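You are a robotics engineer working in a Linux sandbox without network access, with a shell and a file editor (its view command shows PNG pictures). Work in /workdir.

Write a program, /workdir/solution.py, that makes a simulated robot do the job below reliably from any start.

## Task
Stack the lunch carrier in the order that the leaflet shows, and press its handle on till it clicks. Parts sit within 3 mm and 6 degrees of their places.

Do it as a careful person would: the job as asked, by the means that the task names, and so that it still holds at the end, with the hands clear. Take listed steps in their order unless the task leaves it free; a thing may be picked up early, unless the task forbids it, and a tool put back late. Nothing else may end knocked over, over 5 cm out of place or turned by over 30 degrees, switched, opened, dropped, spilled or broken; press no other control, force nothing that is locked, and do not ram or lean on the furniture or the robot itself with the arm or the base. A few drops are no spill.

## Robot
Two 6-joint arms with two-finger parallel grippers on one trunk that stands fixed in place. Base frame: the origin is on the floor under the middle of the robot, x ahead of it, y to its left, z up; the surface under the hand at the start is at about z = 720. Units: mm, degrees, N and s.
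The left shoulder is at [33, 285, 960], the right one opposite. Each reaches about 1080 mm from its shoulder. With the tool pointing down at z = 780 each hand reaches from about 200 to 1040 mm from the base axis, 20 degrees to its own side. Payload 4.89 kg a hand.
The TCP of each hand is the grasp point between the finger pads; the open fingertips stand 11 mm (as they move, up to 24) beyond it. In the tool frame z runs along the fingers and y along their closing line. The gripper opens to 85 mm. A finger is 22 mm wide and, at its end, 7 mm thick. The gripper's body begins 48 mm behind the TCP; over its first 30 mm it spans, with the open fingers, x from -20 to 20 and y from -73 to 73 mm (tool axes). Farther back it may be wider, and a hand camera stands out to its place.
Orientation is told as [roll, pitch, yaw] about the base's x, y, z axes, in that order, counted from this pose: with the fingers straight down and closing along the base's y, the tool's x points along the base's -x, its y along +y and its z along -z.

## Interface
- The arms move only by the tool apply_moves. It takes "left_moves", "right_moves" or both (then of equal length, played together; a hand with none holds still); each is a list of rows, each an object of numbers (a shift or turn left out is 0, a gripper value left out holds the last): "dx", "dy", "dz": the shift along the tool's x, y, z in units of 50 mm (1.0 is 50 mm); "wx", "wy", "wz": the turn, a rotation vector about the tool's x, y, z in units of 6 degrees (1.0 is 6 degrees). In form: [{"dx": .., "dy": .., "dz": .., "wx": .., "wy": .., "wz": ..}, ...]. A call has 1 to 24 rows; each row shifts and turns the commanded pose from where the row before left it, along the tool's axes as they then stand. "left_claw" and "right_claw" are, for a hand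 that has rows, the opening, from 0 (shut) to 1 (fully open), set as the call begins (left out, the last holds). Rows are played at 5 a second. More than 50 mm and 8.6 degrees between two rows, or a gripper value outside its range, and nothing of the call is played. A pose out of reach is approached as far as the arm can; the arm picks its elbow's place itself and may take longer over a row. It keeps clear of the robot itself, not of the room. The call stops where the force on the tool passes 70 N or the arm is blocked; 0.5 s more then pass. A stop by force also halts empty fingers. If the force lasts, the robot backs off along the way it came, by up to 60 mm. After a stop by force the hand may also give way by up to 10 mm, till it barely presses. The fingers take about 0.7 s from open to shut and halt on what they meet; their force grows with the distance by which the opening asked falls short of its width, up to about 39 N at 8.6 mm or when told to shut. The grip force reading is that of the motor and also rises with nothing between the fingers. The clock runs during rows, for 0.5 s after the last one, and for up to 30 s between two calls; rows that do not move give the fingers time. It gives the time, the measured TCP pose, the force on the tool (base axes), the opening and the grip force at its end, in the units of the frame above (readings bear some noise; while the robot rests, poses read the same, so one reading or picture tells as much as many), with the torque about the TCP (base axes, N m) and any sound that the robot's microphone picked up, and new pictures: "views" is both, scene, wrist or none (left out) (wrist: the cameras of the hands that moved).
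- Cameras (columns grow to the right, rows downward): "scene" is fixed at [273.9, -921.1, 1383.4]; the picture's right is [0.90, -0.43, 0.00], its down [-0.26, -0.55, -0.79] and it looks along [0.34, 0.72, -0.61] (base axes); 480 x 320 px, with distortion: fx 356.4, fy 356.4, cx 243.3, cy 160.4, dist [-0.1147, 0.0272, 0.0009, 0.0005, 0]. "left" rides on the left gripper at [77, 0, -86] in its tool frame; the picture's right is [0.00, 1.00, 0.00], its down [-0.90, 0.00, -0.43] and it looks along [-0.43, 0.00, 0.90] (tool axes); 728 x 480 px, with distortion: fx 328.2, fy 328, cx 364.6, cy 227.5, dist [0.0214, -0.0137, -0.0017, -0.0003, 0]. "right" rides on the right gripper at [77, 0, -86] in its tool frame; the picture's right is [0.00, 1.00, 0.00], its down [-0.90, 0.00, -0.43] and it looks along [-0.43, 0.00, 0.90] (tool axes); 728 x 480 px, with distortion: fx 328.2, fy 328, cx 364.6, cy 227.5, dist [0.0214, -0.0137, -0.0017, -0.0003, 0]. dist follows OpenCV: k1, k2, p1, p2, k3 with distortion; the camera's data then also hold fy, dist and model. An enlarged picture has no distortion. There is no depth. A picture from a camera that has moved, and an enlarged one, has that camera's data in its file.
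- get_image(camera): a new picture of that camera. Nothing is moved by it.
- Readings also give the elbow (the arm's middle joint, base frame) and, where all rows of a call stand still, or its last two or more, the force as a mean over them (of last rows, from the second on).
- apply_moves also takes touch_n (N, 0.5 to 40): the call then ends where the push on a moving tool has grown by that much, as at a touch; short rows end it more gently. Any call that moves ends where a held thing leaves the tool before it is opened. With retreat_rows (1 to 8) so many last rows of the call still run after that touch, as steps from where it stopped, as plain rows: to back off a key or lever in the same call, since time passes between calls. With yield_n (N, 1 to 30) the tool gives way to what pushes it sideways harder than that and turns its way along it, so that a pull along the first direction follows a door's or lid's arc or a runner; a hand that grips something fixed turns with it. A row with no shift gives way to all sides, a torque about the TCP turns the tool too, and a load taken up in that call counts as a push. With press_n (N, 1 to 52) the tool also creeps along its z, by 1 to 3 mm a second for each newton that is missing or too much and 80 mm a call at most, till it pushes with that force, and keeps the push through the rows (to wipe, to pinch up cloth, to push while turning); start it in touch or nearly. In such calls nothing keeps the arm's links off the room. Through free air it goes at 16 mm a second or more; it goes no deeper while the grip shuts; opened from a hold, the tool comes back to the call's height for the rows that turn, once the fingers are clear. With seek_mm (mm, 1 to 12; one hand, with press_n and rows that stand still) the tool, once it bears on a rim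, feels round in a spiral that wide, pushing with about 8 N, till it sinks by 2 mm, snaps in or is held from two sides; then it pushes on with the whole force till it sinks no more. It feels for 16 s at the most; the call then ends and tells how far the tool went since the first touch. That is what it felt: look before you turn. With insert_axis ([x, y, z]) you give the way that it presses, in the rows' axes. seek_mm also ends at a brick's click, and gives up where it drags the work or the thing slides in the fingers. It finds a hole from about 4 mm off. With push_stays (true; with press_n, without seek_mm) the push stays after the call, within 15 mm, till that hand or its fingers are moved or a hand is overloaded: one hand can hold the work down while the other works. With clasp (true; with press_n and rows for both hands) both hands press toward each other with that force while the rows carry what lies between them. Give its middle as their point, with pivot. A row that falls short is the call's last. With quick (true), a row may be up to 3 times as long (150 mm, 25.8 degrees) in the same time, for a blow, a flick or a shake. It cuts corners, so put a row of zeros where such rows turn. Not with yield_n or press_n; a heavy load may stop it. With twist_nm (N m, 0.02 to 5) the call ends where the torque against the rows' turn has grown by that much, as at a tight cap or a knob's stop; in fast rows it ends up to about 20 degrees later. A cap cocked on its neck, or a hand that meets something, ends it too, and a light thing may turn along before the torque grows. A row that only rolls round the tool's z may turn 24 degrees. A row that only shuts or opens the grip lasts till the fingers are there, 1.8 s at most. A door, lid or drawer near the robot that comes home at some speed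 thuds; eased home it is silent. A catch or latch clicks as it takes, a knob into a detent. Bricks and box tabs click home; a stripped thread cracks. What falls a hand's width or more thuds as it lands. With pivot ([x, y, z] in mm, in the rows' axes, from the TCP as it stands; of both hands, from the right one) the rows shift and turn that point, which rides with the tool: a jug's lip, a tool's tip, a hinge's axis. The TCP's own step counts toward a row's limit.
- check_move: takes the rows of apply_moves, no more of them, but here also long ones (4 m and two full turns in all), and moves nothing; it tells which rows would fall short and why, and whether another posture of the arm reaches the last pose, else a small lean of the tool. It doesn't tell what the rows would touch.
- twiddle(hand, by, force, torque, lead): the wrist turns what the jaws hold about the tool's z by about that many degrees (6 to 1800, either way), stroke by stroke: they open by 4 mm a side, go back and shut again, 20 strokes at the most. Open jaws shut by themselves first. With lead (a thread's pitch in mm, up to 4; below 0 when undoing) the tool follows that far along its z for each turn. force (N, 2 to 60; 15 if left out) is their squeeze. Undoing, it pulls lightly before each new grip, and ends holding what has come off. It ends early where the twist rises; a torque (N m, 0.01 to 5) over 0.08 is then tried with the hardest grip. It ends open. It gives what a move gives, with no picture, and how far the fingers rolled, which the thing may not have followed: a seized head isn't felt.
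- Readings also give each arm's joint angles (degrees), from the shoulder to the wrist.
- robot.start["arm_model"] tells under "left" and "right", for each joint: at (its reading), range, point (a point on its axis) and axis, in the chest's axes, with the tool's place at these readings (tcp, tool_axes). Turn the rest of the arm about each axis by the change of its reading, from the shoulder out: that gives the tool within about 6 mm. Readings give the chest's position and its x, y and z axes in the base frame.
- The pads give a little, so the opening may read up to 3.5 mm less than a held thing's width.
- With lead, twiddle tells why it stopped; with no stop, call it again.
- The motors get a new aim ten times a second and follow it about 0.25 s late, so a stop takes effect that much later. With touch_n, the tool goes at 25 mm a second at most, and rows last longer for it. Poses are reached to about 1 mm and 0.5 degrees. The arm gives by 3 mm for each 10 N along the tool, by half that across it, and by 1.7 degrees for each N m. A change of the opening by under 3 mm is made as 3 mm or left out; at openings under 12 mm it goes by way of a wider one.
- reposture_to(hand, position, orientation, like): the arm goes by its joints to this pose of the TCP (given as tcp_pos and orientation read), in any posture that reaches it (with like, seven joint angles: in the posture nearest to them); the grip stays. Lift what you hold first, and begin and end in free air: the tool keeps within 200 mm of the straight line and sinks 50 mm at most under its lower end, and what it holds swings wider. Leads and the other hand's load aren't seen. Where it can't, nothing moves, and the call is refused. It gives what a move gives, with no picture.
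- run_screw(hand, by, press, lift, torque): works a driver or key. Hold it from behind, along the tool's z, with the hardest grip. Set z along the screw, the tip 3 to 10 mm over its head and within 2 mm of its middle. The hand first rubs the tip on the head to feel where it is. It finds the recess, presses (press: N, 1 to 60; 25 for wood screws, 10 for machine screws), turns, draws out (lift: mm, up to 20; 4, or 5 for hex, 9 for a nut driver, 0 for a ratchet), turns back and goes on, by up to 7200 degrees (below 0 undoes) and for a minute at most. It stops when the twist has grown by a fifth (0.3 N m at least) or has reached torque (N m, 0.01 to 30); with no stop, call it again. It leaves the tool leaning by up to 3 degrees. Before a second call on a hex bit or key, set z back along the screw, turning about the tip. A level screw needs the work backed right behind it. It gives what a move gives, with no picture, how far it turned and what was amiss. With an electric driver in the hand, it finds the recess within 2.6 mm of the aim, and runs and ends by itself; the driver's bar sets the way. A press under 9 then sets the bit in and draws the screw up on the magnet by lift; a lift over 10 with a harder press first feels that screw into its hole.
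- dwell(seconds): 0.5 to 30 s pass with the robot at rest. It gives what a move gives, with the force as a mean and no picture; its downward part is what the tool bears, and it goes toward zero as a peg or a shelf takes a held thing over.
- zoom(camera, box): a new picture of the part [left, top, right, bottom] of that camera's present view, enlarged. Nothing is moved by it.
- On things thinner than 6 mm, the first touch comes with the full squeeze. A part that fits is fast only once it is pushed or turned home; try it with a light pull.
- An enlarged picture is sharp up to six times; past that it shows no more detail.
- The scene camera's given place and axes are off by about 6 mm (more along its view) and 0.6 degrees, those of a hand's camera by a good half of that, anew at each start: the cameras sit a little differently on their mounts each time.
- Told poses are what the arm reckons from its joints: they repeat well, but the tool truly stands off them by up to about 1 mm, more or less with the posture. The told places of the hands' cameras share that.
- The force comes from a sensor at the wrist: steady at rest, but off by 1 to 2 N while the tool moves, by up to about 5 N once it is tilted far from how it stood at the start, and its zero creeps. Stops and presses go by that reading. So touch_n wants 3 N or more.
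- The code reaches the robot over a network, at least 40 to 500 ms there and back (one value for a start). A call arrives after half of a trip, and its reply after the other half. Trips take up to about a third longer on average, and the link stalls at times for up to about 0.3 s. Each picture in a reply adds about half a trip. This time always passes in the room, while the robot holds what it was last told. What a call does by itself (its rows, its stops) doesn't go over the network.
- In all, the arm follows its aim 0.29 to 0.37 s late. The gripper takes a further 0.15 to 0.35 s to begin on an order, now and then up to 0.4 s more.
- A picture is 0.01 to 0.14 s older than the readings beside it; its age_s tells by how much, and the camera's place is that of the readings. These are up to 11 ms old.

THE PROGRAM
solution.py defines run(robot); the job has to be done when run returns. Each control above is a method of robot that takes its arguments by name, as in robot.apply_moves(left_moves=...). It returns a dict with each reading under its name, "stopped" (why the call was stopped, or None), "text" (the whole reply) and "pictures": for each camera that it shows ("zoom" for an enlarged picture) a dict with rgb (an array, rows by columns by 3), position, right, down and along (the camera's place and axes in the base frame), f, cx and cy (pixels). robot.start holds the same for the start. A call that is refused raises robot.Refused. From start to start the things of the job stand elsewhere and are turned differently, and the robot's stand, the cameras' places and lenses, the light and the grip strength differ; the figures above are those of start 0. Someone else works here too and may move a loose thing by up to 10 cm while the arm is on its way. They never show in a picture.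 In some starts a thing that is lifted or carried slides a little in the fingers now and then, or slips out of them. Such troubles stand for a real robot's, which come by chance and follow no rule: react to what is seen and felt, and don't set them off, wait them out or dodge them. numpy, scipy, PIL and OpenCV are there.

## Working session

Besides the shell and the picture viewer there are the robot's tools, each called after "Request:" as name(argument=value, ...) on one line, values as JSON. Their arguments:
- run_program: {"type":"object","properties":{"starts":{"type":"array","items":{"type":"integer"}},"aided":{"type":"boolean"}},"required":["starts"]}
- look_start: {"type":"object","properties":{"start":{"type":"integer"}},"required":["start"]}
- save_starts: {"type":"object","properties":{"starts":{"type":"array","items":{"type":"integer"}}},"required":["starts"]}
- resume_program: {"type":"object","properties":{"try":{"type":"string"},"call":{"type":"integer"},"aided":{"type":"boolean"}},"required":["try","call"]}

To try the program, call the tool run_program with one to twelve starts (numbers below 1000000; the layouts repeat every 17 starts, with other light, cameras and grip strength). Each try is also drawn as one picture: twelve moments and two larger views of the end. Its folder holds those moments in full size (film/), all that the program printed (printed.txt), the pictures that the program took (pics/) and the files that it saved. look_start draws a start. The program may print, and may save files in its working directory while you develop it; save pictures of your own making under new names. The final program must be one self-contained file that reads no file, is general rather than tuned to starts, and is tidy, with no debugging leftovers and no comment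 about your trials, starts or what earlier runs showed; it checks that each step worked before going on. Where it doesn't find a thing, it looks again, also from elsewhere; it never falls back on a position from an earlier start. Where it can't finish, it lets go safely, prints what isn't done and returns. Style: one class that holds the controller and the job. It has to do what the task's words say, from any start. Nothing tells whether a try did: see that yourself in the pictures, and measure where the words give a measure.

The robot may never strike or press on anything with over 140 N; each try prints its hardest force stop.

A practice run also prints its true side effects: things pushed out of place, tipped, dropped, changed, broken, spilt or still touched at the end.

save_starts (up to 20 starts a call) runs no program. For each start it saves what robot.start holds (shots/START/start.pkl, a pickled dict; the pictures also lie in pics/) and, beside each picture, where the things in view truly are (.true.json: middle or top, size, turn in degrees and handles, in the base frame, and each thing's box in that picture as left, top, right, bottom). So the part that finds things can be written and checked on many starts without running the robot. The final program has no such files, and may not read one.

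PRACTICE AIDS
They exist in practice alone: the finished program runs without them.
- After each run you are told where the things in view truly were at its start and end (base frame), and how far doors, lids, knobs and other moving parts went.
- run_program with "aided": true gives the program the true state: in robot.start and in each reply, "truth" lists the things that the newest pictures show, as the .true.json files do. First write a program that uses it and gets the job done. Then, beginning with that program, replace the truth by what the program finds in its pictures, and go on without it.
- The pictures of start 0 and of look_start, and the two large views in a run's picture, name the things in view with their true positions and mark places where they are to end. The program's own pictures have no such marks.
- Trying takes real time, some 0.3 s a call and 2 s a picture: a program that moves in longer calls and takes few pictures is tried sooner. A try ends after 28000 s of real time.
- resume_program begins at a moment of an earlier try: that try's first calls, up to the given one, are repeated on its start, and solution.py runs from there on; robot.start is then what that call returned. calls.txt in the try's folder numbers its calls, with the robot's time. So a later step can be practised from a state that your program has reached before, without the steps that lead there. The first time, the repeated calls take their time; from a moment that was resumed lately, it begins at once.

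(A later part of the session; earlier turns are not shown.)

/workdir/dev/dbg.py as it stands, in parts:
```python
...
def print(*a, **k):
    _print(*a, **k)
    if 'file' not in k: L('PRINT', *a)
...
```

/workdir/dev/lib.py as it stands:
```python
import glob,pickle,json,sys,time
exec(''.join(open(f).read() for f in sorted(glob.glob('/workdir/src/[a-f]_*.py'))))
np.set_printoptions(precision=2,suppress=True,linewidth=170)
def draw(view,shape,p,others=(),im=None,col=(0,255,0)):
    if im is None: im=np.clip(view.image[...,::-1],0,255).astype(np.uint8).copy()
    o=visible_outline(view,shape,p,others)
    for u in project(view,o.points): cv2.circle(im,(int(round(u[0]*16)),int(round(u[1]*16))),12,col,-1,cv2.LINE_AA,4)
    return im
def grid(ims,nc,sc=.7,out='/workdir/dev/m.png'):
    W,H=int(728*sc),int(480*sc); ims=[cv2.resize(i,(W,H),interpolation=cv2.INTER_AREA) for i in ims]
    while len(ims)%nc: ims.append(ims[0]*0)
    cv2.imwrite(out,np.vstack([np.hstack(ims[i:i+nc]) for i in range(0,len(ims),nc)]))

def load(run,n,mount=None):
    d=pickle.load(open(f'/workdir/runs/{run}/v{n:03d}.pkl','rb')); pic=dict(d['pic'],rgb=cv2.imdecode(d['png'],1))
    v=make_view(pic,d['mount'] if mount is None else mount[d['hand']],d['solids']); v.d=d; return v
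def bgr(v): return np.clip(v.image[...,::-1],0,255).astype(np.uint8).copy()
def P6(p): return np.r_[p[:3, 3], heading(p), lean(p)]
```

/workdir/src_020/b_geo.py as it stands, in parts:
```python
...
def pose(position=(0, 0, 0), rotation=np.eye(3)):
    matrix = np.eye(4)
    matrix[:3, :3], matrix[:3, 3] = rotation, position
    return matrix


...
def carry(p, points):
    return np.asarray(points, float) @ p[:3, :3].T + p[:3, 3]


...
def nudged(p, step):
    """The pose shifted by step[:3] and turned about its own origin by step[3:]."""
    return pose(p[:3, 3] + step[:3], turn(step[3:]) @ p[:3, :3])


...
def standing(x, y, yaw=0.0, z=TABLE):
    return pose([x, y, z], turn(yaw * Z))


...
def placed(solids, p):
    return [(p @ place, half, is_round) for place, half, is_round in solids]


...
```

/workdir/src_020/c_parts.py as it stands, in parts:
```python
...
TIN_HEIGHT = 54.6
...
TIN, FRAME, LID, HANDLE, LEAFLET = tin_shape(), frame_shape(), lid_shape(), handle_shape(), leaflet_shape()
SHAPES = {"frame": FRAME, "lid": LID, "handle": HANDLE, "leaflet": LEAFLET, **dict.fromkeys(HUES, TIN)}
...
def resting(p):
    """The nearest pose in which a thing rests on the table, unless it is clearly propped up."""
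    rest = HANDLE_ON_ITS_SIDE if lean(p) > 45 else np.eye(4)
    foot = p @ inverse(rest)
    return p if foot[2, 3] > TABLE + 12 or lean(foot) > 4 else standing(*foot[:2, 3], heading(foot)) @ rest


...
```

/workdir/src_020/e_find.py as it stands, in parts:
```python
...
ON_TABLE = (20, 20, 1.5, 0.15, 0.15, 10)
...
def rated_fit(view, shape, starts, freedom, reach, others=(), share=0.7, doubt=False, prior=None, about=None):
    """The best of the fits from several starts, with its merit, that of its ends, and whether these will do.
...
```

```bash
cd /workdir; cat src/a_head.py src/b_geo.py src/f_arm.py; cat dev/dbg.py
```

```text
"""Stacks the lunch carrier in the order of its leaflet and presses the handle on.

Lengths are in mm, angles in degrees, poses are 4x4 matrices in the base frame.
"""
from itertools import product
from types import SimpleNamespace as Record

import cv2
import numpy as np
from scipy.optimize import least_squares
from scipy.spatial.transform import Rotation

X, Y, Z = np.eye(3)
TABLE = 720.0

# ---------------------------------------------------------------- poses

def unit(v):
    return v / np.maximum(np.linalg.norm(v, axis=-1, keepdims=True), 1e-9)


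def turn(vector):
    """Rotation matrix of a rotation vector given in degrees."""
    return Rotation.from_rotvec(np.asarray(vector, float), degrees=True).as_matrix()


def turn_vector(matrix):
    return Rotation.from_matrix(matrix).as_rotvec(degrees=True)


def pose(position=(0, 0, 0), rotation=np.eye(3)):
    matrix = np.eye(4)
    matrix[:3, :3], matrix[:3, 3] = rotation, position
    return matrix


def inverse(p):
    return np.linalg.inv(p)


def carry(p, points):
    return np.asarray(points, float) @ p[:3, :3].T + p[:3, 3]


def shifted(p, shift):
    return pose(p[:3, 3] + shift, p[:3, :3])


def nudged(p, step):
    """The pose shifted by step[:3] and turned about its own origin by step[3:]."""
    return pose(p[:3, 3] + step[:3], turn(step[3:]) @ p[:3, :3])


def difference(p, q):
    """The step that nudges q onto p."""
    return np.r_[p[:3, 3] - q[:3, 3], turn_vector(p[:3, :3] @ q[:3, :3].T)]


def heading(p):
    return np.degrees(np.arctan2(p[1, 0], p[0, 0]))


def wrapped(angle, period=360.0):
    return (angle + period / 2) % period - period / 2


def standing(x, y, yaw=0.0, z=TABLE):
    return pose([x, y, z], turn(yaw * Z))


def lean(p):
    """How far the pose's z axis is off the vertical."""
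    return np.degrees(np.arccos(min(1.0, p[2, 2])))


HALF_TURN = pose(rotation=turn(180 * Z))


# ---------------------------------------------------------------- shapes
# A shape has outline samples and solids that hide what lies behind them.
# A sample is a row: point, tangent, two half sides of the cross-section,
# its corner radius, and a flag for bars darker than their surroundings.

def bar(start, end, count, side_a=(0, 0, 0), side_b=(0, 0, 0), radius=0.0, dark=0):
    start, end = np.array(start, float), np.array(end, float)
    points = start + np.outer((np.arange(count) + 0.5) / count, end - start)
    return np.c_[points, np.tile(np.r_[unit(end - start), side_a, side_b, radius, dark], (count, 1))]


def ring(z, ring_radius, count, half_width=0.0, half_height=0.0, radius=0.0, dark=0):
    angle = (np.arange(count) + 0.5) * 2 * np.pi / count
    out = np.c_[np.cos(angle), np.sin(angle), 0 * angle]
    rest = np.tile(np.r_[half_height * Z, radius, dark], (count, 1))
    return np.c_[out * ring_radius + z * Z, np.cross(Z, out), out * half_width, rest]


def box_outline(centre, half, radius, counts):
    rows = []
    for i in range(3):
        along = np.eye(3)[i] * (half[i] - 2 * radius)
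        sides = [np.eye(3)[j] * (half[j] - radius) for j in range(3) if j != i]
        if counts[i]:
            rows.append(bar(centre - along, centre + along, counts[i], *sides, radius))
    return np.vstack(rows)


def moved_outline(rows, p):
    vectors = rows[:, 3:12].reshape(-1, 3) @ p[:3, :3].T
    return np.c_[carry(p, rows[:, :3]), vectors.reshape(-1, 9), rows[:, 12:]]


def both_ends(rows):
    rows = np.vstack(rows)
    return np.vstack([rows, moved_outline(rows, HALF_TURN)])


def box(centre, half, rotation=np.eye(3)):
    return pose(centre, rotation), np.array(half, float), False


def cylinder(centre, radius, half_length, rotation=np.eye(3)):
    return pose(centre, rotation), np.array([radius, radius, half_length], float), True


def placed(solids, p):
    return [(p @ place, half, is_round) for place, half, is_round in solids]


def hidden(eye, points, solids):
    """Which points have one of the solids between them and the eye."""
    covered = np.zeros(len(points), bool)
    for place, half, is_round in solids:
        origin = (eye - place[:3, 3]) @ place[:3, :3]
        ray = (points - eye) @ place[:3, :3]
        ray[np.abs(ray) < 1e-9] = 1e-9
        low, high = (-half - origin) / ray, (half - origin) / ray
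        enter, leave = np.minimum(low, high).max(1), np.maximum(low, high).min(1)
        if is_round:
            a = (ray[:, :2] ** 2).sum(1)
            b = ray[:, :2] @ origin[:2]
            root = np.sqrt(np.maximum(b * b - a * (origin[:2] @ origin[:2] - half[0] ** 2), 0))
            enter, leave = np.maximum(enter, (-b - root) / a), np.minimum(leave, (-b + root) / a)
        covered |= np.maximum(enter, 0) < np.minimum(leave, 1)
    return covered


def distances(points, solids):
    """Each point's distance to the nearest of the solids."""
    nearest = np.full(len(points), 1e3)
    for place, half, is_round in solids:
        local = np.abs((points - place[:3, 3]) @ place[:3, :3])
        beyond = local - half
        if is_round:
            beyond = np.c_[np.hypot(local[:, 0], local[:, 1]) - half[0], beyond[:, 2]]
        distance = np.linalg.norm(np.maximum(beyond, 0), axis=1) + np.minimum(beyond.max(1), 0)
        nearest = np.minimum(nearest, distance)
    return nearest


def silhouette(shape, p, eye):
    """Outline points of a shape as seen from the eye, with tangents, outward normals and dark flags."""
    rows = np.vstack([shape.outline, shape.outline])
    side = np.repeat([1.0, -1.0], len(shape.outline))[:, None]
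    points = carry(p, rows[:, :3])
    tangent, a, b = (rows[:, i:i + 3] @ p[:3, :3].T for i in (3, 6, 9))
    across = np.cross(tangent, unit(points - eye))
    normal = side * unit(across)
    for half_side in (a, b):
        points = points + half_side * np.sign((half_side * normal).sum(1, keepdims=True))
    return points + rows[:, 12:13] * normal, tangent, normal, rows[:, 13], np.linalg.norm(across, axis=1) > 0.2


# ---------------------------------------------------------------- arms and grips

JOINTS = [0, 1, 3, 4, 5, 6]
JOINT_MARGIN = np.array([5, 5, 14, 5, 5, 7])


def arm_links(model, angles):
    """The tool's pose and the joints' points and axes, in the base frame."""
    chain, points, axes = model.chest, [], []
    for point, axis, change in zip(model.points, model.axes, angles - model.at):
        points.append(carry(chain, point))
        axes.append(chain[:3, :3] @ axis)
        rotation = cv2.Rodrigues(axis * np.radians(change))[0]
        chain = chain @ pose(point - rotation @ point, rotation)
    return chain @ model.tool, np.array(points), np.array(axes)


def arm_angles(model, goal, angles, on_the_way=False):
    """Joint angles for a tool pose, followed from the given ones; None if it is out of reach.

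    On the way to a goal the wrist cannot unwind, but the joints may come closer to their limits.
    """
    angles, margin = np.array(angles, float), JOINT_MARGIN - 3 * on_the_way
    for _ in range(30):
        tool, points, axes = arm_links(model, angles)
        error = difference(goal, tool) * [1, 1, 1, 4, 4, 4]
        if np.linalg.norm(error) < 0.5:
            if not on_the_way:
                angles[5] = wrapped(angles[5])
            inside = (angles > model.low + margin).all() and (angles < model.high - margin).all()
            return angles if inside and abs(angles[4] - 90) < 73 - margin[4] else None
        jacobian = np.c_[np.radians(np.cross(axes, tool[:3, 3] - points)), 4 * axes].T
        step = np.linalg.solve(jacobian.T @ jacobian + 0.01 * np.eye(6), jacobian.T @ error)
        angles += step * min(1, 25 / np.abs(step).max())
        angles[2] = max(angles[2], 6)
    return None


def hand_spheres(opening):
    """Rows of centre and radius that cover the hand, its camera and the wrist, in the tool frame."""
    tip, half = fingertip(opening), opening / 2
    rows = [[0, 0, -135, 44], [0, 0, -180, 48], [0, 0, -240, 55], [80, 0, -98, 30], [50, 0, -120, 25]]
    for side in (1, -1):
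        rows += [[6, side * (half + 4), tip - 5, 5], [-6, side * (half + 4), tip - 5, 5],
                 [0, side * (half + 6), tip - 22, 11], [0, side * (half + 10), tip - 45, 16],
                 [0, side * (38 + half / 3), -58, 23], [0, side * 24, -96, 41]]
    return np.array(rows, float)


def body_points(name):
    points = SHAPES[name].outline[::6, :3]
    return np.vstack([points, ring(0, 53, 16)[:, :3]]) if name != "handle" else points


def path_between(start, goal, step, turn_step=7.0, long_way=False):
    """Poses along a straight line, with the turn about the vertical taken the short or the long way."""
    change = Rotation.from_matrix(goal[:3, :3] @ start[:3, :3].T).as_quat()
    yaw = wrapped(np.degrees(2 * np.arctan2(change[2], change[3])))
    tilt = turn_vector(turn(-yaw * Z) @ goal[:3, :3] @ start[:3, :3].T)
    if long_way:
        yaw -= np.copysign(360, yaw)
    shift = goal[:3, 3] - start[:3, 3]
    count = int(np.ceil(max(np.linalg.norm(shift) / step, np.hypot(yaw, np.linalg.norm(tilt)) / turn_step, 1)))
    return [pose(start[:3, 3] + t * shift, turn(t * yaw * Z) @ turn(t * tilt) @ start[:3, :3])
            for t in np.arange(1, count + 1) / count]


def grips_for(name, lying=False, anyhow=False):
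    """Ways to hold a part: the tool's pose in the part's frame, the opening before and the width held.

    With anyhow, grips that only serve to bring the part to a better place are included.
    """
    if name in HUES:
        ways = [(standing(0, 0, angle + end, 0) @ pose([TIN_WALL, 0, TIN_HEIGHT + 8], turn(flip * Z) @ FINGERS_DOWN),
                 22, (2.0, 8.5), abs(angle - 90))
                for angle, end, flip in product((90, 65, 115, 38, 142) if anyhow else (90,), (0, 180), (90, -90))]
    elif name == "lid":
        ways = [(pose(41 * Z, turn(yaw * Z) @ FINGERS_DOWN), 46, (20, 27), 0) for yaw in range(0, 360, 30)]
    elif lying:
        ways = [(pose([36 * end, 15, CROSSBAR_HEIGHT], np.c_[facing * X, facing * Z, -Y]), 14, (0.8, 6.5), 0)
                for end, facing in product((1, -1), (1, -1)) if anyhow or end == facing]
        ways += [(pose([STRAP_OFFSET * end, 20, 18], np.c_[facing * Z, -facing * X, -Y]), 28, (12, 20), 60)
                 for end, facing in product((1, -1), (1, -1)) if anyhow]
        ways += [(inverse(HANDLE_ON_ITS_SIDE) @ standing(x, 0, yaw, 27.3) @ pose(rotation=FINGERS_DOWN), 30, (15, 22),
                  20 + abs(x)) for x, yaw in product((0, 28, -28), (0, 180)) if anyhow]
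    else:
        ways = [(pose([x, 0, GRIP_HEIGHT], turn(yaw * Z) @ turn(roll * X) @ FINGERS_DOWN) @ pose(-11 * Z), 40, (15, 22),
                 abs(x) + 3 * abs(roll))
                for x, roll in (product((0, 28, -28), (0, 20, -20)) if anyhow else [(0, 0)]) for yaw in (0, 180)]
    tilts = (0, 20, -20, 32, -32) if anyhow else (0, 20, -20) if lying else (0,)
    return [Record(tool=tool @ pose(21 * Z, turn(tilt * Y)) @ pose(-21 * Z), cost=cost + 5 * abs(tilt),
                   opening=opening, width=width, rest=HANDLE_ON_ITS_SIDE if lying else np.eye(4))
            for tilt, (tool, opening, width, cost) in product(tilts, ways)]




import pickle, time, traceback
np.set_printoptions(precision=2, suppress=True, linewidth=170)
_J = LunchCarrierJob
_view, _play, _fit, _solve, _ident = _J.view, _J.play, fit, solve_mount, _J.identify
_log = open('log.txt', 'w'); _n = [0]; _truth = {}
def L(*a): print(*a, file=_log, flush=True)
def _name(t):
    return t['name'].split()[0] if 'tin' in t['name'] else t['name'].split()[-1]
def _tr(r):
    for t in r.get('truth') or []: _truth[_name(t)] = t
def view(self, hand, picture):
    v = _view(self, hand, picture); _n[0] += 1; v.n = _n[0]; _tr(_last[0])
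    if SAVE:
        pickle.dump(dict(pic={k: x for k, x in picture.items() if k != 'rgb'}, png=cv2.imencode('.jpg', picture['rgb'], [1, 98])[1], mount=self.mount[hand], solids=v.of_load.solids, hand=hand, tool=self.tool(hand), things=dict(self.things), stacked=dict(self.stacked),
                     load={h: (l.name, l.offset) if l else None for h, l in self.load.items()}, truth=_last[0].get('truth')), open(f'v{v.n:03d}.pkl', 'wb'))
    L(f'VIEW {v.n} {hand} t={self.now["clock"]} by', traceback.extract_stack()[-3].name, traceback.extract_stack()[-4].name)
    return v
def play(self, hand, path, **o):
    st = [f.name for f in traceback.extract_stack()[-4:-1]]
    try: return _play(self, hand, path, **o)
    finally:
        r = self.now; e = difference(self.tool(hand), path[-1])
        L(f'  t={r["clock"]} {hand[0]} {"/".join(st)} n={len(path)}', r[hand + '_tcp_pos'], r[hand + '_orientation'], 'err %.1f %.2f' % (np.linalg.norm(e[:3]), np.linalg.norm(e[3:])), 'F', r[hand + '_wrist_force'], 'w', r[hand + '_gripper_width'], {k: x for k, x in o.items()} or '', (r['stopped'] or '')[:170], r.get('heard') or '')
def P6(p): return np.r_[p[:3, 3], heading(p), lean(p)]
def fit(view, shape, guess, *a, **k):
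    r = _fit(view, shape, guess, *a, **k); who = traceback.extract_stack()[-2].name
    if who == 'measure_carrier': L('    straps sup %.2f n %d' % (r.support, len(visible_outline(view, shape, r.pose, a[2]).points)), 'radial %.2f' % (inverse(guess) @ r.pose)[0, 3], 'at', P6(r.pose))
    return r
_rated = rated_fit
def rated_fit(view, shape, starts, *a, **k):
    r = _rated(view, shape, starts, *a, **k); who = traceback.extract_stack()[-2].name
    if who == 'refit': who = traceback.extract_stack()[-3].name
    if who != 'search':
        L('    fit', who, [n for n in ('red', 'lid', 'handle', 'frame', 'leaflet') if SHAPES[n] is shape] or 'carrier', 'merit %.2f' % r.merit, 'd', difference(r.pose, starts[0]), 'at', P6(r.pose), 'turn %.2f' % r.ends)
    return r
def solve_mount(s):
    m, d = _solve(s); L('MOUNT', difference(m, np.eye(4)), 'dis %.2f' % d, len(s)); return m, d
def identify(self, names, views, *a, **k):
    t = time.time(); f = _ident(self, names, views, *a, **k)
    for n in names:
        T = _truth.get(n); L('  IDENT', n, P6(self.things[n]) if n in f else 'MISSING', max(round(float(merit(v, self.shapes[n], self.things[n], self.solids([n]))), 2) for v in views) if n in f else '', (T['centre'], T['yaw'], T['tilt']) if T else '')
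    L('  cpu %.1f' % (time.time() - t)); return f
_J.view, _J.play, _J.identify = view, play, identify
_print = print
def print(*a, **k):
    _print(*a, **k)
    if 'file' not in k: L('PRINT', *a)
_run = run
_last = [{}]
class _Proxy:
    def __init__(s, r): s._r = r; s.start = r.start; s.Refused = r.Refused
    def __getattr__(s, k):
        f = getattr(s._r, k)
        def g(**kw):
            _last[0] = f(**kw); return _last[0]
        return g
def run(robot):
    _tr(robot.start)
    try: _run(_Proxy(robot))
    finally: L('CPU total', time.process_time())
```

```bash
cd /workdir; cat > dev/q22.py <<'EOF'
exec(open('/workdir/dev/lib.py').read())
run='020_start69'
v=load(run,47)
print([t for t in v.d['truth'] if 'blue' in t['name']])
ims=[]
for n in (45,46,47,48,49,50,52,53,59,60):
    v=load(run,n); th=v.d['things']
    p=th['blue'] if n>45 else standing(583,-173,139)
    others=[s for k,q in th.items() if k not in('blue',) for s in placed(SHAPES[k].solids,q)]
    t=time.time()
    flat=rated_fit(v,TIN,[resting(p)],ON_TABLE,5.0,others,0.3,doubt=True)
    starts=[nudged(flat.pose@pose(TIN_HEIGHT*Z),np.r_[0,0,9,11*np.cos(a),11*np.sin(a),0])@pose(-TIN_HEIGHT*Z) for a in np.radians(np.arange(0,360,60))]
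    res=[rated_fit(v,TIN,[s],(20,20,15,10,10,10),6.0,others,0.3,doubt=True) for s in starts]
    print(n,'flat %.2f %.2f'%(flat.merit,flat.ends),P6(flat.pose), 't %.1f'%(time.time()-t))
    for r in res: print('     %.2f %.2f'%(r.merit,r.ends),P6(r.pose),carry(r.pose,27.3*Z),r.pose[:3,2])
    b=max(res,key=lambda r:r.merit)
    ims.append(draw(v,TIN,b.pose,others))
grid(ims,4,.55)
EOF
python dev/q22.py
```

```text
[{'name': 'blue lunch tin', 'centre': [590.0, -177.0, 757.0], 'size': [151.0, 112.0, 55.0], 'yaw': 139.0, 'tilt': 12, 'foot_top_z': [712.0, 801.0]}]
45 flat 0.71 0.58 [ 583.25 -173.33  720.08  139.44    0.04] t 2.0
     0.70 0.87 [ 572.12 -161.6   725.14  140.77   16.74] [ 576.38 -168.21  751.28] [ 0.16 -0.24  0.96]
     0.72 0.91 [ 568.2  -169.33  734.71  139.48   17.27] [ 575.87 -171.94  760.78] [ 0.28 -0.1   0.95]
     0.77 0.58 [ 590.13 -180.02  727.53  139.13    7.39] [ 587.67 -177.51  754.6 ] [-0.09  0.09  0.99]
     0.77 0.57 [ 590.24 -183.    732.1   139.19    8.8 ] [ 588.19 -179.35  759.08] [-0.07  0.13  0.99]
     0.77 0.58 [ 590.36 -180.09  727.72  139.13    7.54] [ 587.81 -177.57  754.78] [-0.09  0.09  0.99]
     0.77 0.57 [ 590.3  -179.68  727.12  139.14    7.38] [ 587.7  -177.32  754.19] [-0.1   0.09  0.99]
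46 flat 0.80 0.67 [ 587.48 -176.19  723.24  141.37    0.05] t 0.7
     0.84 0.72 [ 597.85 -166.2   729.54  140.75   20.61] [ 590.61 -172.51  755.09] [-0.27 -0.23  0.94]
     0.85 0.72 [ 591.06 -181.43  727.05  138.86    9.24] [ 587.84 -178.46  753.99] [-0.12  0.11  0.99]
     0.85 0.73 [ 590.98 -181.64  727.57  138.92    9.42] [ 587.75 -178.56  754.5 ] [-0.12  0.11  0.99]
     0.85 0.73 [ 590.99 -181.72  727.66  138.91    9.51] [ 587.74 -178.59  754.58] [-0.12  0.11  0.99]
     0.86 0.73 [ 591.16 -181.59  727.53  138.91    9.55] [ 587.82 -178.53  754.45] [-0.12  0.11  0.99]
     0.85 0.71 [ 590.75 -181.77  727.51  138.88    9.3 ] [ 587.66 -178.63  754.45] [-0.11  0.12  0.99]
47 flat 0.50 0.09 [ 585.09 -175.3   722.46  140.79    0.09] t 1.9
     0.94 0.84 [ 593.49 -180.35  729.98  138.96   11.31] [ 588.92 -177.56  756.75] [-0.17  0.1   0.98]
     0.50 0.26 [ 580.33 -167.54  721.36  140.05   10.61] [ 583.09 -171.74  748.2 ] [ 0.1  -0.15  0.98]
     0.51 0.36 [ 579.06 -175.08  724.66  142.78    6.94] [ 582.34 -175.48  751.76] [ 0.12 -0.01  0.99]
     0.94 0.84 [ 593.47 -180.36  729.99  138.95   11.3 ] [ 588.91 -177.56  756.76] [-0.17  0.1   0.98]
     0.94 0.84 [ 593.48 -180.35  729.98  138.96   11.31] [ 588.92 -177.56  756.75] [-0.17  0.1   0.98]
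     0.94 0.84 [ 593.49 -180.34  729.98  138.96   11.3 ] [ 588.92 -177.55  756.75] [-0.17  0.1   0.98]
48 flat 0.82 0.89 [ 579.43 -175.41  718.91  139.59    0.02] t 0.5
     0.81 0.84 [ 581.2  -165.94  733.78  138.56   10.72] [ 581.37 -171.02  760.61] [ 0.01 -0.19  0.98]
     0.82 0.89 [ 579.24 -173.74  719.8   139.44    1.9 ] [ 579.37 -174.64  747.08] [ 0.   -0.03  1.  ]
     0.80 0.82 [ 572.56 -182.29  718.24  139.81   10.48] [ 576.02 -178.73  745.08] [0.13 0.13 0.98]
     0.83 0.89 [ 578.23 -176.31  716.67  139.68    1.21] [ 578.63 -175.91  743.96] [0.01 0.01 1.  ]
     0.83 0.89 [ 579.67 -174.28  718.83  139.44    1.35] [ 579.52 -174.9   746.12] [-0.01 -0.02  1.  ]
     0.81 0.87 [ 580.92 -172.04  722.32  139.38    3.9 ] [ 580.39 -173.82  749.55] [-0.02 -0.07  1.  ]
49 flat 0.80 0.61 [ 585.93 -176.29  728.61  139.7     0.09] t 0.7
     0.87 0.72 [ 595.24 -174.98  730.67  139.2    12.84] [ 589.2  -175.58  757.29] [-0.22 -0.02  0.98]
     0.87 0.73 [ 592.03 -179.24  729.52  139.18    9.44] [ 588.   -177.29  756.45] [-0.15  0.07  0.99]
     0.87 0.74 [ 591.39 -180.31  729.65  139.15    9.48] [ 587.73 -177.7   756.58] [-0.13  0.1   0.99]
     0.88 0.77 [ 591.5  -180.51  729.71  139.11    9.75] [ 587.77 -177.77  756.62] [-0.14  0.1   0.99]
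     0.86 0.71 [ 595.31 -175.36  730.57  139.17   12.88] [ 589.23 -175.73  757.18] [-0.22 -0.01  0.97]
     0.86 0.71 [ 595.38 -175.04  730.7   139.18   13.02] [ 589.25 -175.61  757.3 ] [-0.22 -0.02  0.97]
50 flat 0.58 0.42 [ 585.76 -175.02  722.06  137.46    0.07] t 1.5
     0.94 0.91 [ 594.13 -180.03  729.72  138.88   11.78] [ 589.22 -177.4   756.44] [-0.18  0.1   0.98]
     0.94 0.91 [ 594.12 -180.04  729.72  138.88   11.78] [ 589.21 -177.4   756.44] [-0.18  0.1   0.98]
     0.94 0.91 [ 594.12 -180.05  729.71  138.88   11.78] [ 589.21 -177.4   756.43] [-0.18  0.1   0.98]
     0.94 0.91 [ 594.12 -180.06  729.71  138.88   11.79] [ 589.22 -177.4   756.43] [-0.18  0.1   0.98]
     0.94 0.91 [ 594.13 -180.04  729.71  138.88   11.79] [ 589.22 -177.4   756.44] [-0.18  0.1   0.98]
     0.94 0.91 [ 594.13 -180.04  729.72  138.88   11.78] [ 589.22 -177.4   756.44] [-0.18  0.1   0.98]
52 flat 0.79 0.76 [ 588.   -175.13  720.09  141.68    0.02] t 0.3
     0.82 0.74 [ 593.12 -178.59  723.08  139.45    9.7 ] [ 589.05 -176.46  749.98] [-0.15  0.08  0.99]
     0.83 0.76 [ 592.91 -179.3   724.05  139.39    9.71] [ 588.99 -176.88  750.96] [-0.14  0.09  0.99]
     0.83 0.78 [ 592.62 -179.84  724.67  139.33    9.61] [ 588.89 -177.21  751.58] [-0.14  0.1   0.99]
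     0.83 0.78 [ 592.62 -180.03  724.97  139.32    9.7 ] [ 588.9  -177.33  751.88] [-0.14  0.1   0.99]
     0.83 0.77 [ 592.82 -179.8   724.73  139.28    9.84] [ 588.96 -177.19  751.63] [-0.14  0.1   0.99]
     0.83 0.76 [ 593.02 -179.38  724.25  139.3     9.88] [ 589.02 -176.95  751.15] [-0.15  0.09  0.99]
53 flat 0.45 0.23 [ 584.85 -175.19  721.64  144.01    0.03] t 2.3
     0.89 0.82 [ 593.34 -179.    729.5   138.93   11.88] [ 588.37 -176.37  756.21] [-0.18  0.1   0.98]
     0.89 0.82 [ 593.35 -179.    729.5   138.92   11.89] [ 588.37 -176.37  756.22] [-0.18  0.1   0.98]
     0.89 0.82 [ 593.35 -179.    729.5   138.92   11.89] [ 588.37 -176.37  756.22] [-0.18  0.1   0.98]
     0.89 0.82 [ 593.34 -179.    729.5   138.93   11.88] [ 588.37 -176.37  756.21] [-0.18  0.1   0.98]
     0.89 0.82 [ 593.34 -179.    729.5   138.93   11.89] [ 588.37 -176.37  756.22] [-0.18  0.1   0.98]
     0.89 0.82 [ 593.35 -179.    729.5   138.92   11.88] [ 588.37 -176.37  756.21] [-0.18  0.1   0.98]
59 flat 0.53 0.18 [ 585.43 -175.25  720.3   140.12    0.02] t 1.9
     0.70 0.73 [ 605.88 -167.31  718.16  139.24   21.43] [ 596.57 -170.89  743.58] [-0.34 -0.13  0.93]
     0.49 0.33 [ 580.85 -167.07  721.44  140.28   10.79] [ 583.39 -171.51  748.26] [ 0.09 -0.16  0.98]
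     0.49 0.34 [ 575.16 -176.08  725.13  143.02   10.97] [ 580.35 -175.91  751.93] [0.19 0.01 0.98]
     0.93 0.87 [ 593.7  -180.42  730.    138.91   11.4 ] [ 589.1  -177.6   756.77] [-0.17  0.1   0.98]
     0.93 0.87 [ 593.72 -180.41  729.99  138.91   11.41] [ 589.11 -177.6   756.75] [-0.17  0.1   0.98]
     0.93 0.87 [ 593.72 -180.4   729.98  138.91   11.4 ] [ 589.11 -177.6   756.75] [-0.17  0.1   0.98]
60 flat 0.47 0.48 [ 585.81 -176.22  725.57  142.57    0.02] t 1.9
     0.93 0.87 [ 594.41 -180.62  729.76  138.82   12.01] [ 589.46 -177.83  756.46] [-0.18  0.1   0.98]
     0.43 0.30 [ 591.91 -178.23  728.58  139.29    1.75] [ 591.1  -178.05  755.87] [-0.03  0.01  1.  ]
     0.32 0.23 [ 587.91 -181.59  731.23  146.87    7.95] [ 589.72 -178.27  758.27] [0.07 0.12 0.99]
     0.93 0.87 [ 594.4  -180.63  729.76  138.82   12.02] [ 589.45 -177.84  756.47] [-0.18  0.1   0.98]
     0.93 0.87 [ 594.41 -180.63  729.76  138.82   12.02] [ 589.46 -177.84  756.46] [-0.18  0.1   0.98]
     0.69 0.81 [ 598.42 -178.9   732.79  139.48   15.84] [ 591.22 -176.98  759.05] [-0.26  0.07  0.96]
```

```bash
cd /workdir; cat dev/q21.py; cat dev/ed.py; cat dev/stats.py; cat dev/x3.py; cat dev/build.sh; grep -n "cannot be made" -B22 -A6 runs/020_start65/log.txt | cut -c1-230
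```

```text
# replay of all confirms with the present code
import glob,pickle,json,sys,time,re,os
from multiprocessing import Pool
src=''.join(open(f).read() for f in sorted(glob.glob('/workdir/src/[a-z]_*.py')))
for a in sys.argv[1:]:
    if '=>' in a:
        o,n=a.split('=>'); assert o in src,o; src=src.replace(o,n)
exec(src); np.set_printoptions(precision=2,suppress=True,linewidth=170)
def load(run,n):
    d=pickle.load(open(f'/workdir/runs/{run}/v{n:03d}.pkl','rb')); pic=dict(d['pic'],rgb=cv2.imdecode(d['png'],1))
    v=make_view(pic,d['mount'],d['solids']); v.d=d; return v
def one(run):
    L=open(f'/workdir/runs/{run}/log.txt').read(); out=[]
    for m in re.finditer(r"VIEW (\d+) (\w+) t=\S+ by (\w+) (\w+)\n    fit confirm (\S+) merit \S+ d \[.*?\] at \[(.*?)\]",L):
        n,who=int(m[1]),m[3]+'/'+m[4]; v=load(run,n); d=v.d; at=np.array(m[6].split(),float)
        if 'sight' in who: continue
        name=min(d['things'],key=lambda k:np.linalg.norm(d['things'][k][:3,3]-at[:3]))
        J=LunchCarrierJob.__new__(LunchCarrierJob); J.things=dict(d['things']); J.shapes=dict(SHAPES,frame=carrier_shape(d['stacked'])); J.load={}
        t=time.process_time(); r=J.refit(v,name,0.3 if 'approach' in who else 0.7); t=time.process_time()-t
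        T=[t for t in d['truth'] or [] if name in t['name'] and ('tin' in t['name'])==(name in HUES)]
        err=np.linalg.norm((carry(r.pose,{'lid':16,'handle':25,'frame':99}.get(name,27.4)*Z)-T[0]['centre'])[:2]) if T else -1
        out.append((run,n,who,'tin' if name in HUES else name+('/lying' if lean(r.pose)>45 else ''),err,r.merit,r.ends,r.good,t))
    return out
runs=[d.split('/')[-1] for d in sorted(glob.glob('/workdir/runs/01[89]_*'))]
res=sum(Pool(2).map(one,runs),[])
for k in sorted({r[2:4] for r in res}):
    a=np.array([r[4:] for r in res if r[2:4]==k and 0<=r[4]<8],float)
    if len(a): print(k,len(a),'merit',np.quantile(a[:,1],[0,.05,.5]),'ends',np.quantile(a[:,2],[0,.05,.5]),'not good',(a[:,3]==0).sum(),'cpu %.2f'%a[:,4].mean())
for r in res:
    if not 0<=r[4]<8 or not r[7]: print(r[:4],np.array(r[4:],float))
def sub(p, old, new, count=1):
    s=open(p).read(); assert s.count(old)>=1, (p, old); open(p,'w').write(s.replace(old,new,count))
def between(p, a, b, new):
    s=open(p).read(); i=s.index(a); j=s.index(b,i) if b else len(s); open(p,'w').write(s[:i]+new+s[j:])
W='src/h_work.py'; G='src/g_job.py'; A='src/f_arm.py'; F='src/e_find.py'; C='src/c_parts.py'
import re,sys,glob
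for d in sorted(sum((glob.glob(f'/workdir/runs/{a}*') for a in sys.argv[1:]),[])):
    t=open(d+'/log.txt').read().splitlines(); out=[]; cur=[]
    for i,l in enumerate(t):
        if 'by line_up hover' in l: cur=['H']; out.append(cur)
        elif 'by line_up put_on' in l: cur.append('L')
        elif 'sight_carrier' in l and l.startswith('VIEW'): cur.append('S')
        m=re.search(r"fit measure_load \['(\w+)'\] merit (\S+)",l)
        if m and 'line_up' in t[i-1] and len(cur)==1: cur.insert(0,m[1][:3]+m[2][1:])
    press=[re.search(r"press_n': (\d+)",l)[1]+('snap' if 'snap' in l else '') for l in t if 'press_n' in l]
    print(d.split('/')[-1],' '.join(''.join(c) for c in out),press,[l for l in t if 'MOUNT' in l and float(l.split()[-2])>1.5],t[-1])

def run(robot):
    st = pickle.load(open('/workdir/shots/29/start.pkl', 'rb'))
    P = _Proxy(robot); now = robot.start; P.start = st
    j = LunchCarrierJob(P); j.now = now; j.aim = {h: j.tool(h) for h in HANDS}
    for n in (82, 81):
        d = pickle.load(open(f'/workdir/runs/015_start29/v{n:03d}.pkl', 'rb')); j.mount[d['hand']] = d['mount']
    j.things, j.stacked = d['things'], d['stacked']; j.shapes['frame'] = carrier_shape(j.stacked)
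    j.table_area = np.array([500., -500]), np.array([830., 100]); j.order = []
    print(j.attempt(j.install, 'handle', tries=4))
    for h in HANDS: j.park(h)
#!/bin/bash
cd /workdir; cat src/[a-z]_*.py > solution.py
if [ "$1" != final ]; then echo "SAVE=${1:-1}" >> solution.py; cat dev/dbg.py >> solution.py; [ -n "$2" ] && cat "$2" >> solution.py; fi
python3 -m py_compile solution.py && wc -l solution.py
357-    straps sup 0.00 n 0 radial -0.00 at [ 583.25 -253.88  720.33   90.32    0.  ]
358-  t=620.4 r hover/line_up/settle n=3 [583.4, -256.4, 984.6] [-2.1, -4.5, 90.5] err 0.7 0.14 F [0.1, 0.5, -0.2] w 18.9   
359-  t=623.0 r install/put_on/settle n=7 [527.9, -256.9, 982.0] [-2.1, -4.5, 90.4] err 0.5 0.14 F [-0.2, 0.1, -0.5] w 18.9   
360-VIEW 75 right t=623.0 by line_up put_on
361-    fit measure_load ['handle'] merit 0.57 d [ 0.14  0.02 -0.71 -0.25 -0.2  -0.06] at [ 527.39 -253.6   933.53   90.2     0.28] turn 0.53
362-    fit measure_carrier carrier merit 0.82 d [ 0.07  0.9   1.33  0.   -0.    0.17] at [ 583.32 -252.99  721.33   90.49    0.  ] turn 0.69
363-    straps sup 0.45 n 60 radial -0.40 at [ 583.33 -253.39  721.33   90.49    0.  ]
364-  t=628.0 r put_on/line_up/settle n=7 [582.3, -255.7, 984.1] [-2.4, -4.7, 91.0] err 1.2 0.45 F [-0.6, -0.5, -0.5] w 18.9   
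365-  t=629.7 r feel_towards/<genexpr>/line n=3 [582.5, -255.6, 975.5] [-2.4, -4.7, 91.0] err 0.6 0.33 F [0.2, -0.1, -0.4] w 18.9 {'touch_n': 4}  
366-  t=631.4 r feel_towards/<genexpr>/line n=10 [582.5, -255.3, 974.8] [-2.4, -4.7, 91.0] err 13.9 0.25 F [-0.2, -0.3, -0.8] w 18.9 {'touch_n': 3.5} stopped in row 4 (right hand): the force on the tool changed by as much as was a
367-  t=633.0 r install/put_on/line n=2 [582.9, -255.9, 986.2] [-2.4, -4.7, 91.0] err 0.8 0.00 F [0.0, -0.3, -0.7] w 18.9   
368-  t=635.5 r install/put_on/settle n=7 [527.9, -256.4, 983.8] [-2.0, -4.5, 90.9] err 0.3 0.45 F [0.8, 0.5, -0.5] w 18.9   
369-VIEW 76 right t=635.5 by line_up put_on
370-    fit measure_load ['handle'] merit 0.58 d [-0.32 -1.33  1.18 -1.39  0.35  0.13] at [ 526.67 -254.1   936.51   90.83    1.7 ] turn 0.56
371-    fit measure_carrier carrier merit 0.81 d [-0.24  0.46  1.35  0.   -0.    0.01] at [ 583.09 -252.93  721.35   90.5     0.  ] turn 0.66
372-    straps sup 0.45 n 59 radial -0.24 at [ 583.1  -253.17  721.35   90.5     0.  ]
373-  t=640.3 r put_on/line_up/settle n=7 [582.7, -256.0, 983.4] [-2.1, -6.2, 90.6] err 0.6 0.32 F [0.2, -0.2, -0.2] w 18.9   
374-  t=642.2 r feel_towards/<genexpr>/line n=3 [583.3, -255.4, 974.8] [-2.1, -6.1, 90.6] err 1.1 0.24 F [-0.1, 0.1, 0.8] w 18.9 {'touch_n': 4} stopped in row 3 (right hand): the force on the tool changed by as much as was asked; 
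375-  t=643.7 r install/put_on/line n=2 [583.4, -255.7, 984.8] [-2.1, -6.2, 90.6] err 0.3 0.10 F [0.1, -0.3, -0.2] w 18.9   
376-  t=646.2 r install/put_on/settle n=7 [527.7, -255.8, 982.8] [-2.1, -6.2, 90.6] err 0.7 0.07 F [0.2, -0.1, 0.0] w 18.9   
377-VIEW 77 right t=646.2 by line_up put_on
378-    fit measure_load ['handle'] merit 0.46 d [0.38 0.01 0.24 0.19 0.07 0.22] at [ 527.18 -251.88  935.87   90.74    0.51] turn 0.38
379:PRINT Trouble: the handle cannot be made out in the right hand.
380-  t=649.9 r clear_hands/rise/line n=2 [527.7, -255.6, 1011.0] [-2.1, -6.2, 90.6] err 0.5 0.06 F [0.1, -0.2, -0.4] w 18.9   
381-  t=654.1 r clear_hands/set_down/travel n=23 [562.9, -504.4, 950.5] [-2.5, -6.5, 80.0] err 133.1 0.39 F [0.6, -0.2, 0.5] w 0.0  stopped in row 13 (right hand): the held thing left the tool; the commanded pose is now the measur
382-PRINT Trouble: the handle slipped out of the right hand.
383-  t=658.7 r find/go_to_see/travel n=17 [578.1, -251.1, 1023.8] [-0.2, 8.1, -27.5] err 0.2 0.27 F [1.1, -0.1, 0.1] w 0.0   
384-VIEW 78 right t=658.7 by find install
385-    fit confirm carrier merit 0.82 d [ 0.32 -0.56 -0.48  0.01  0.03  0.17] at [ 583.42 -253.73  719.52   90.67    0.04] turn 0.62
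```

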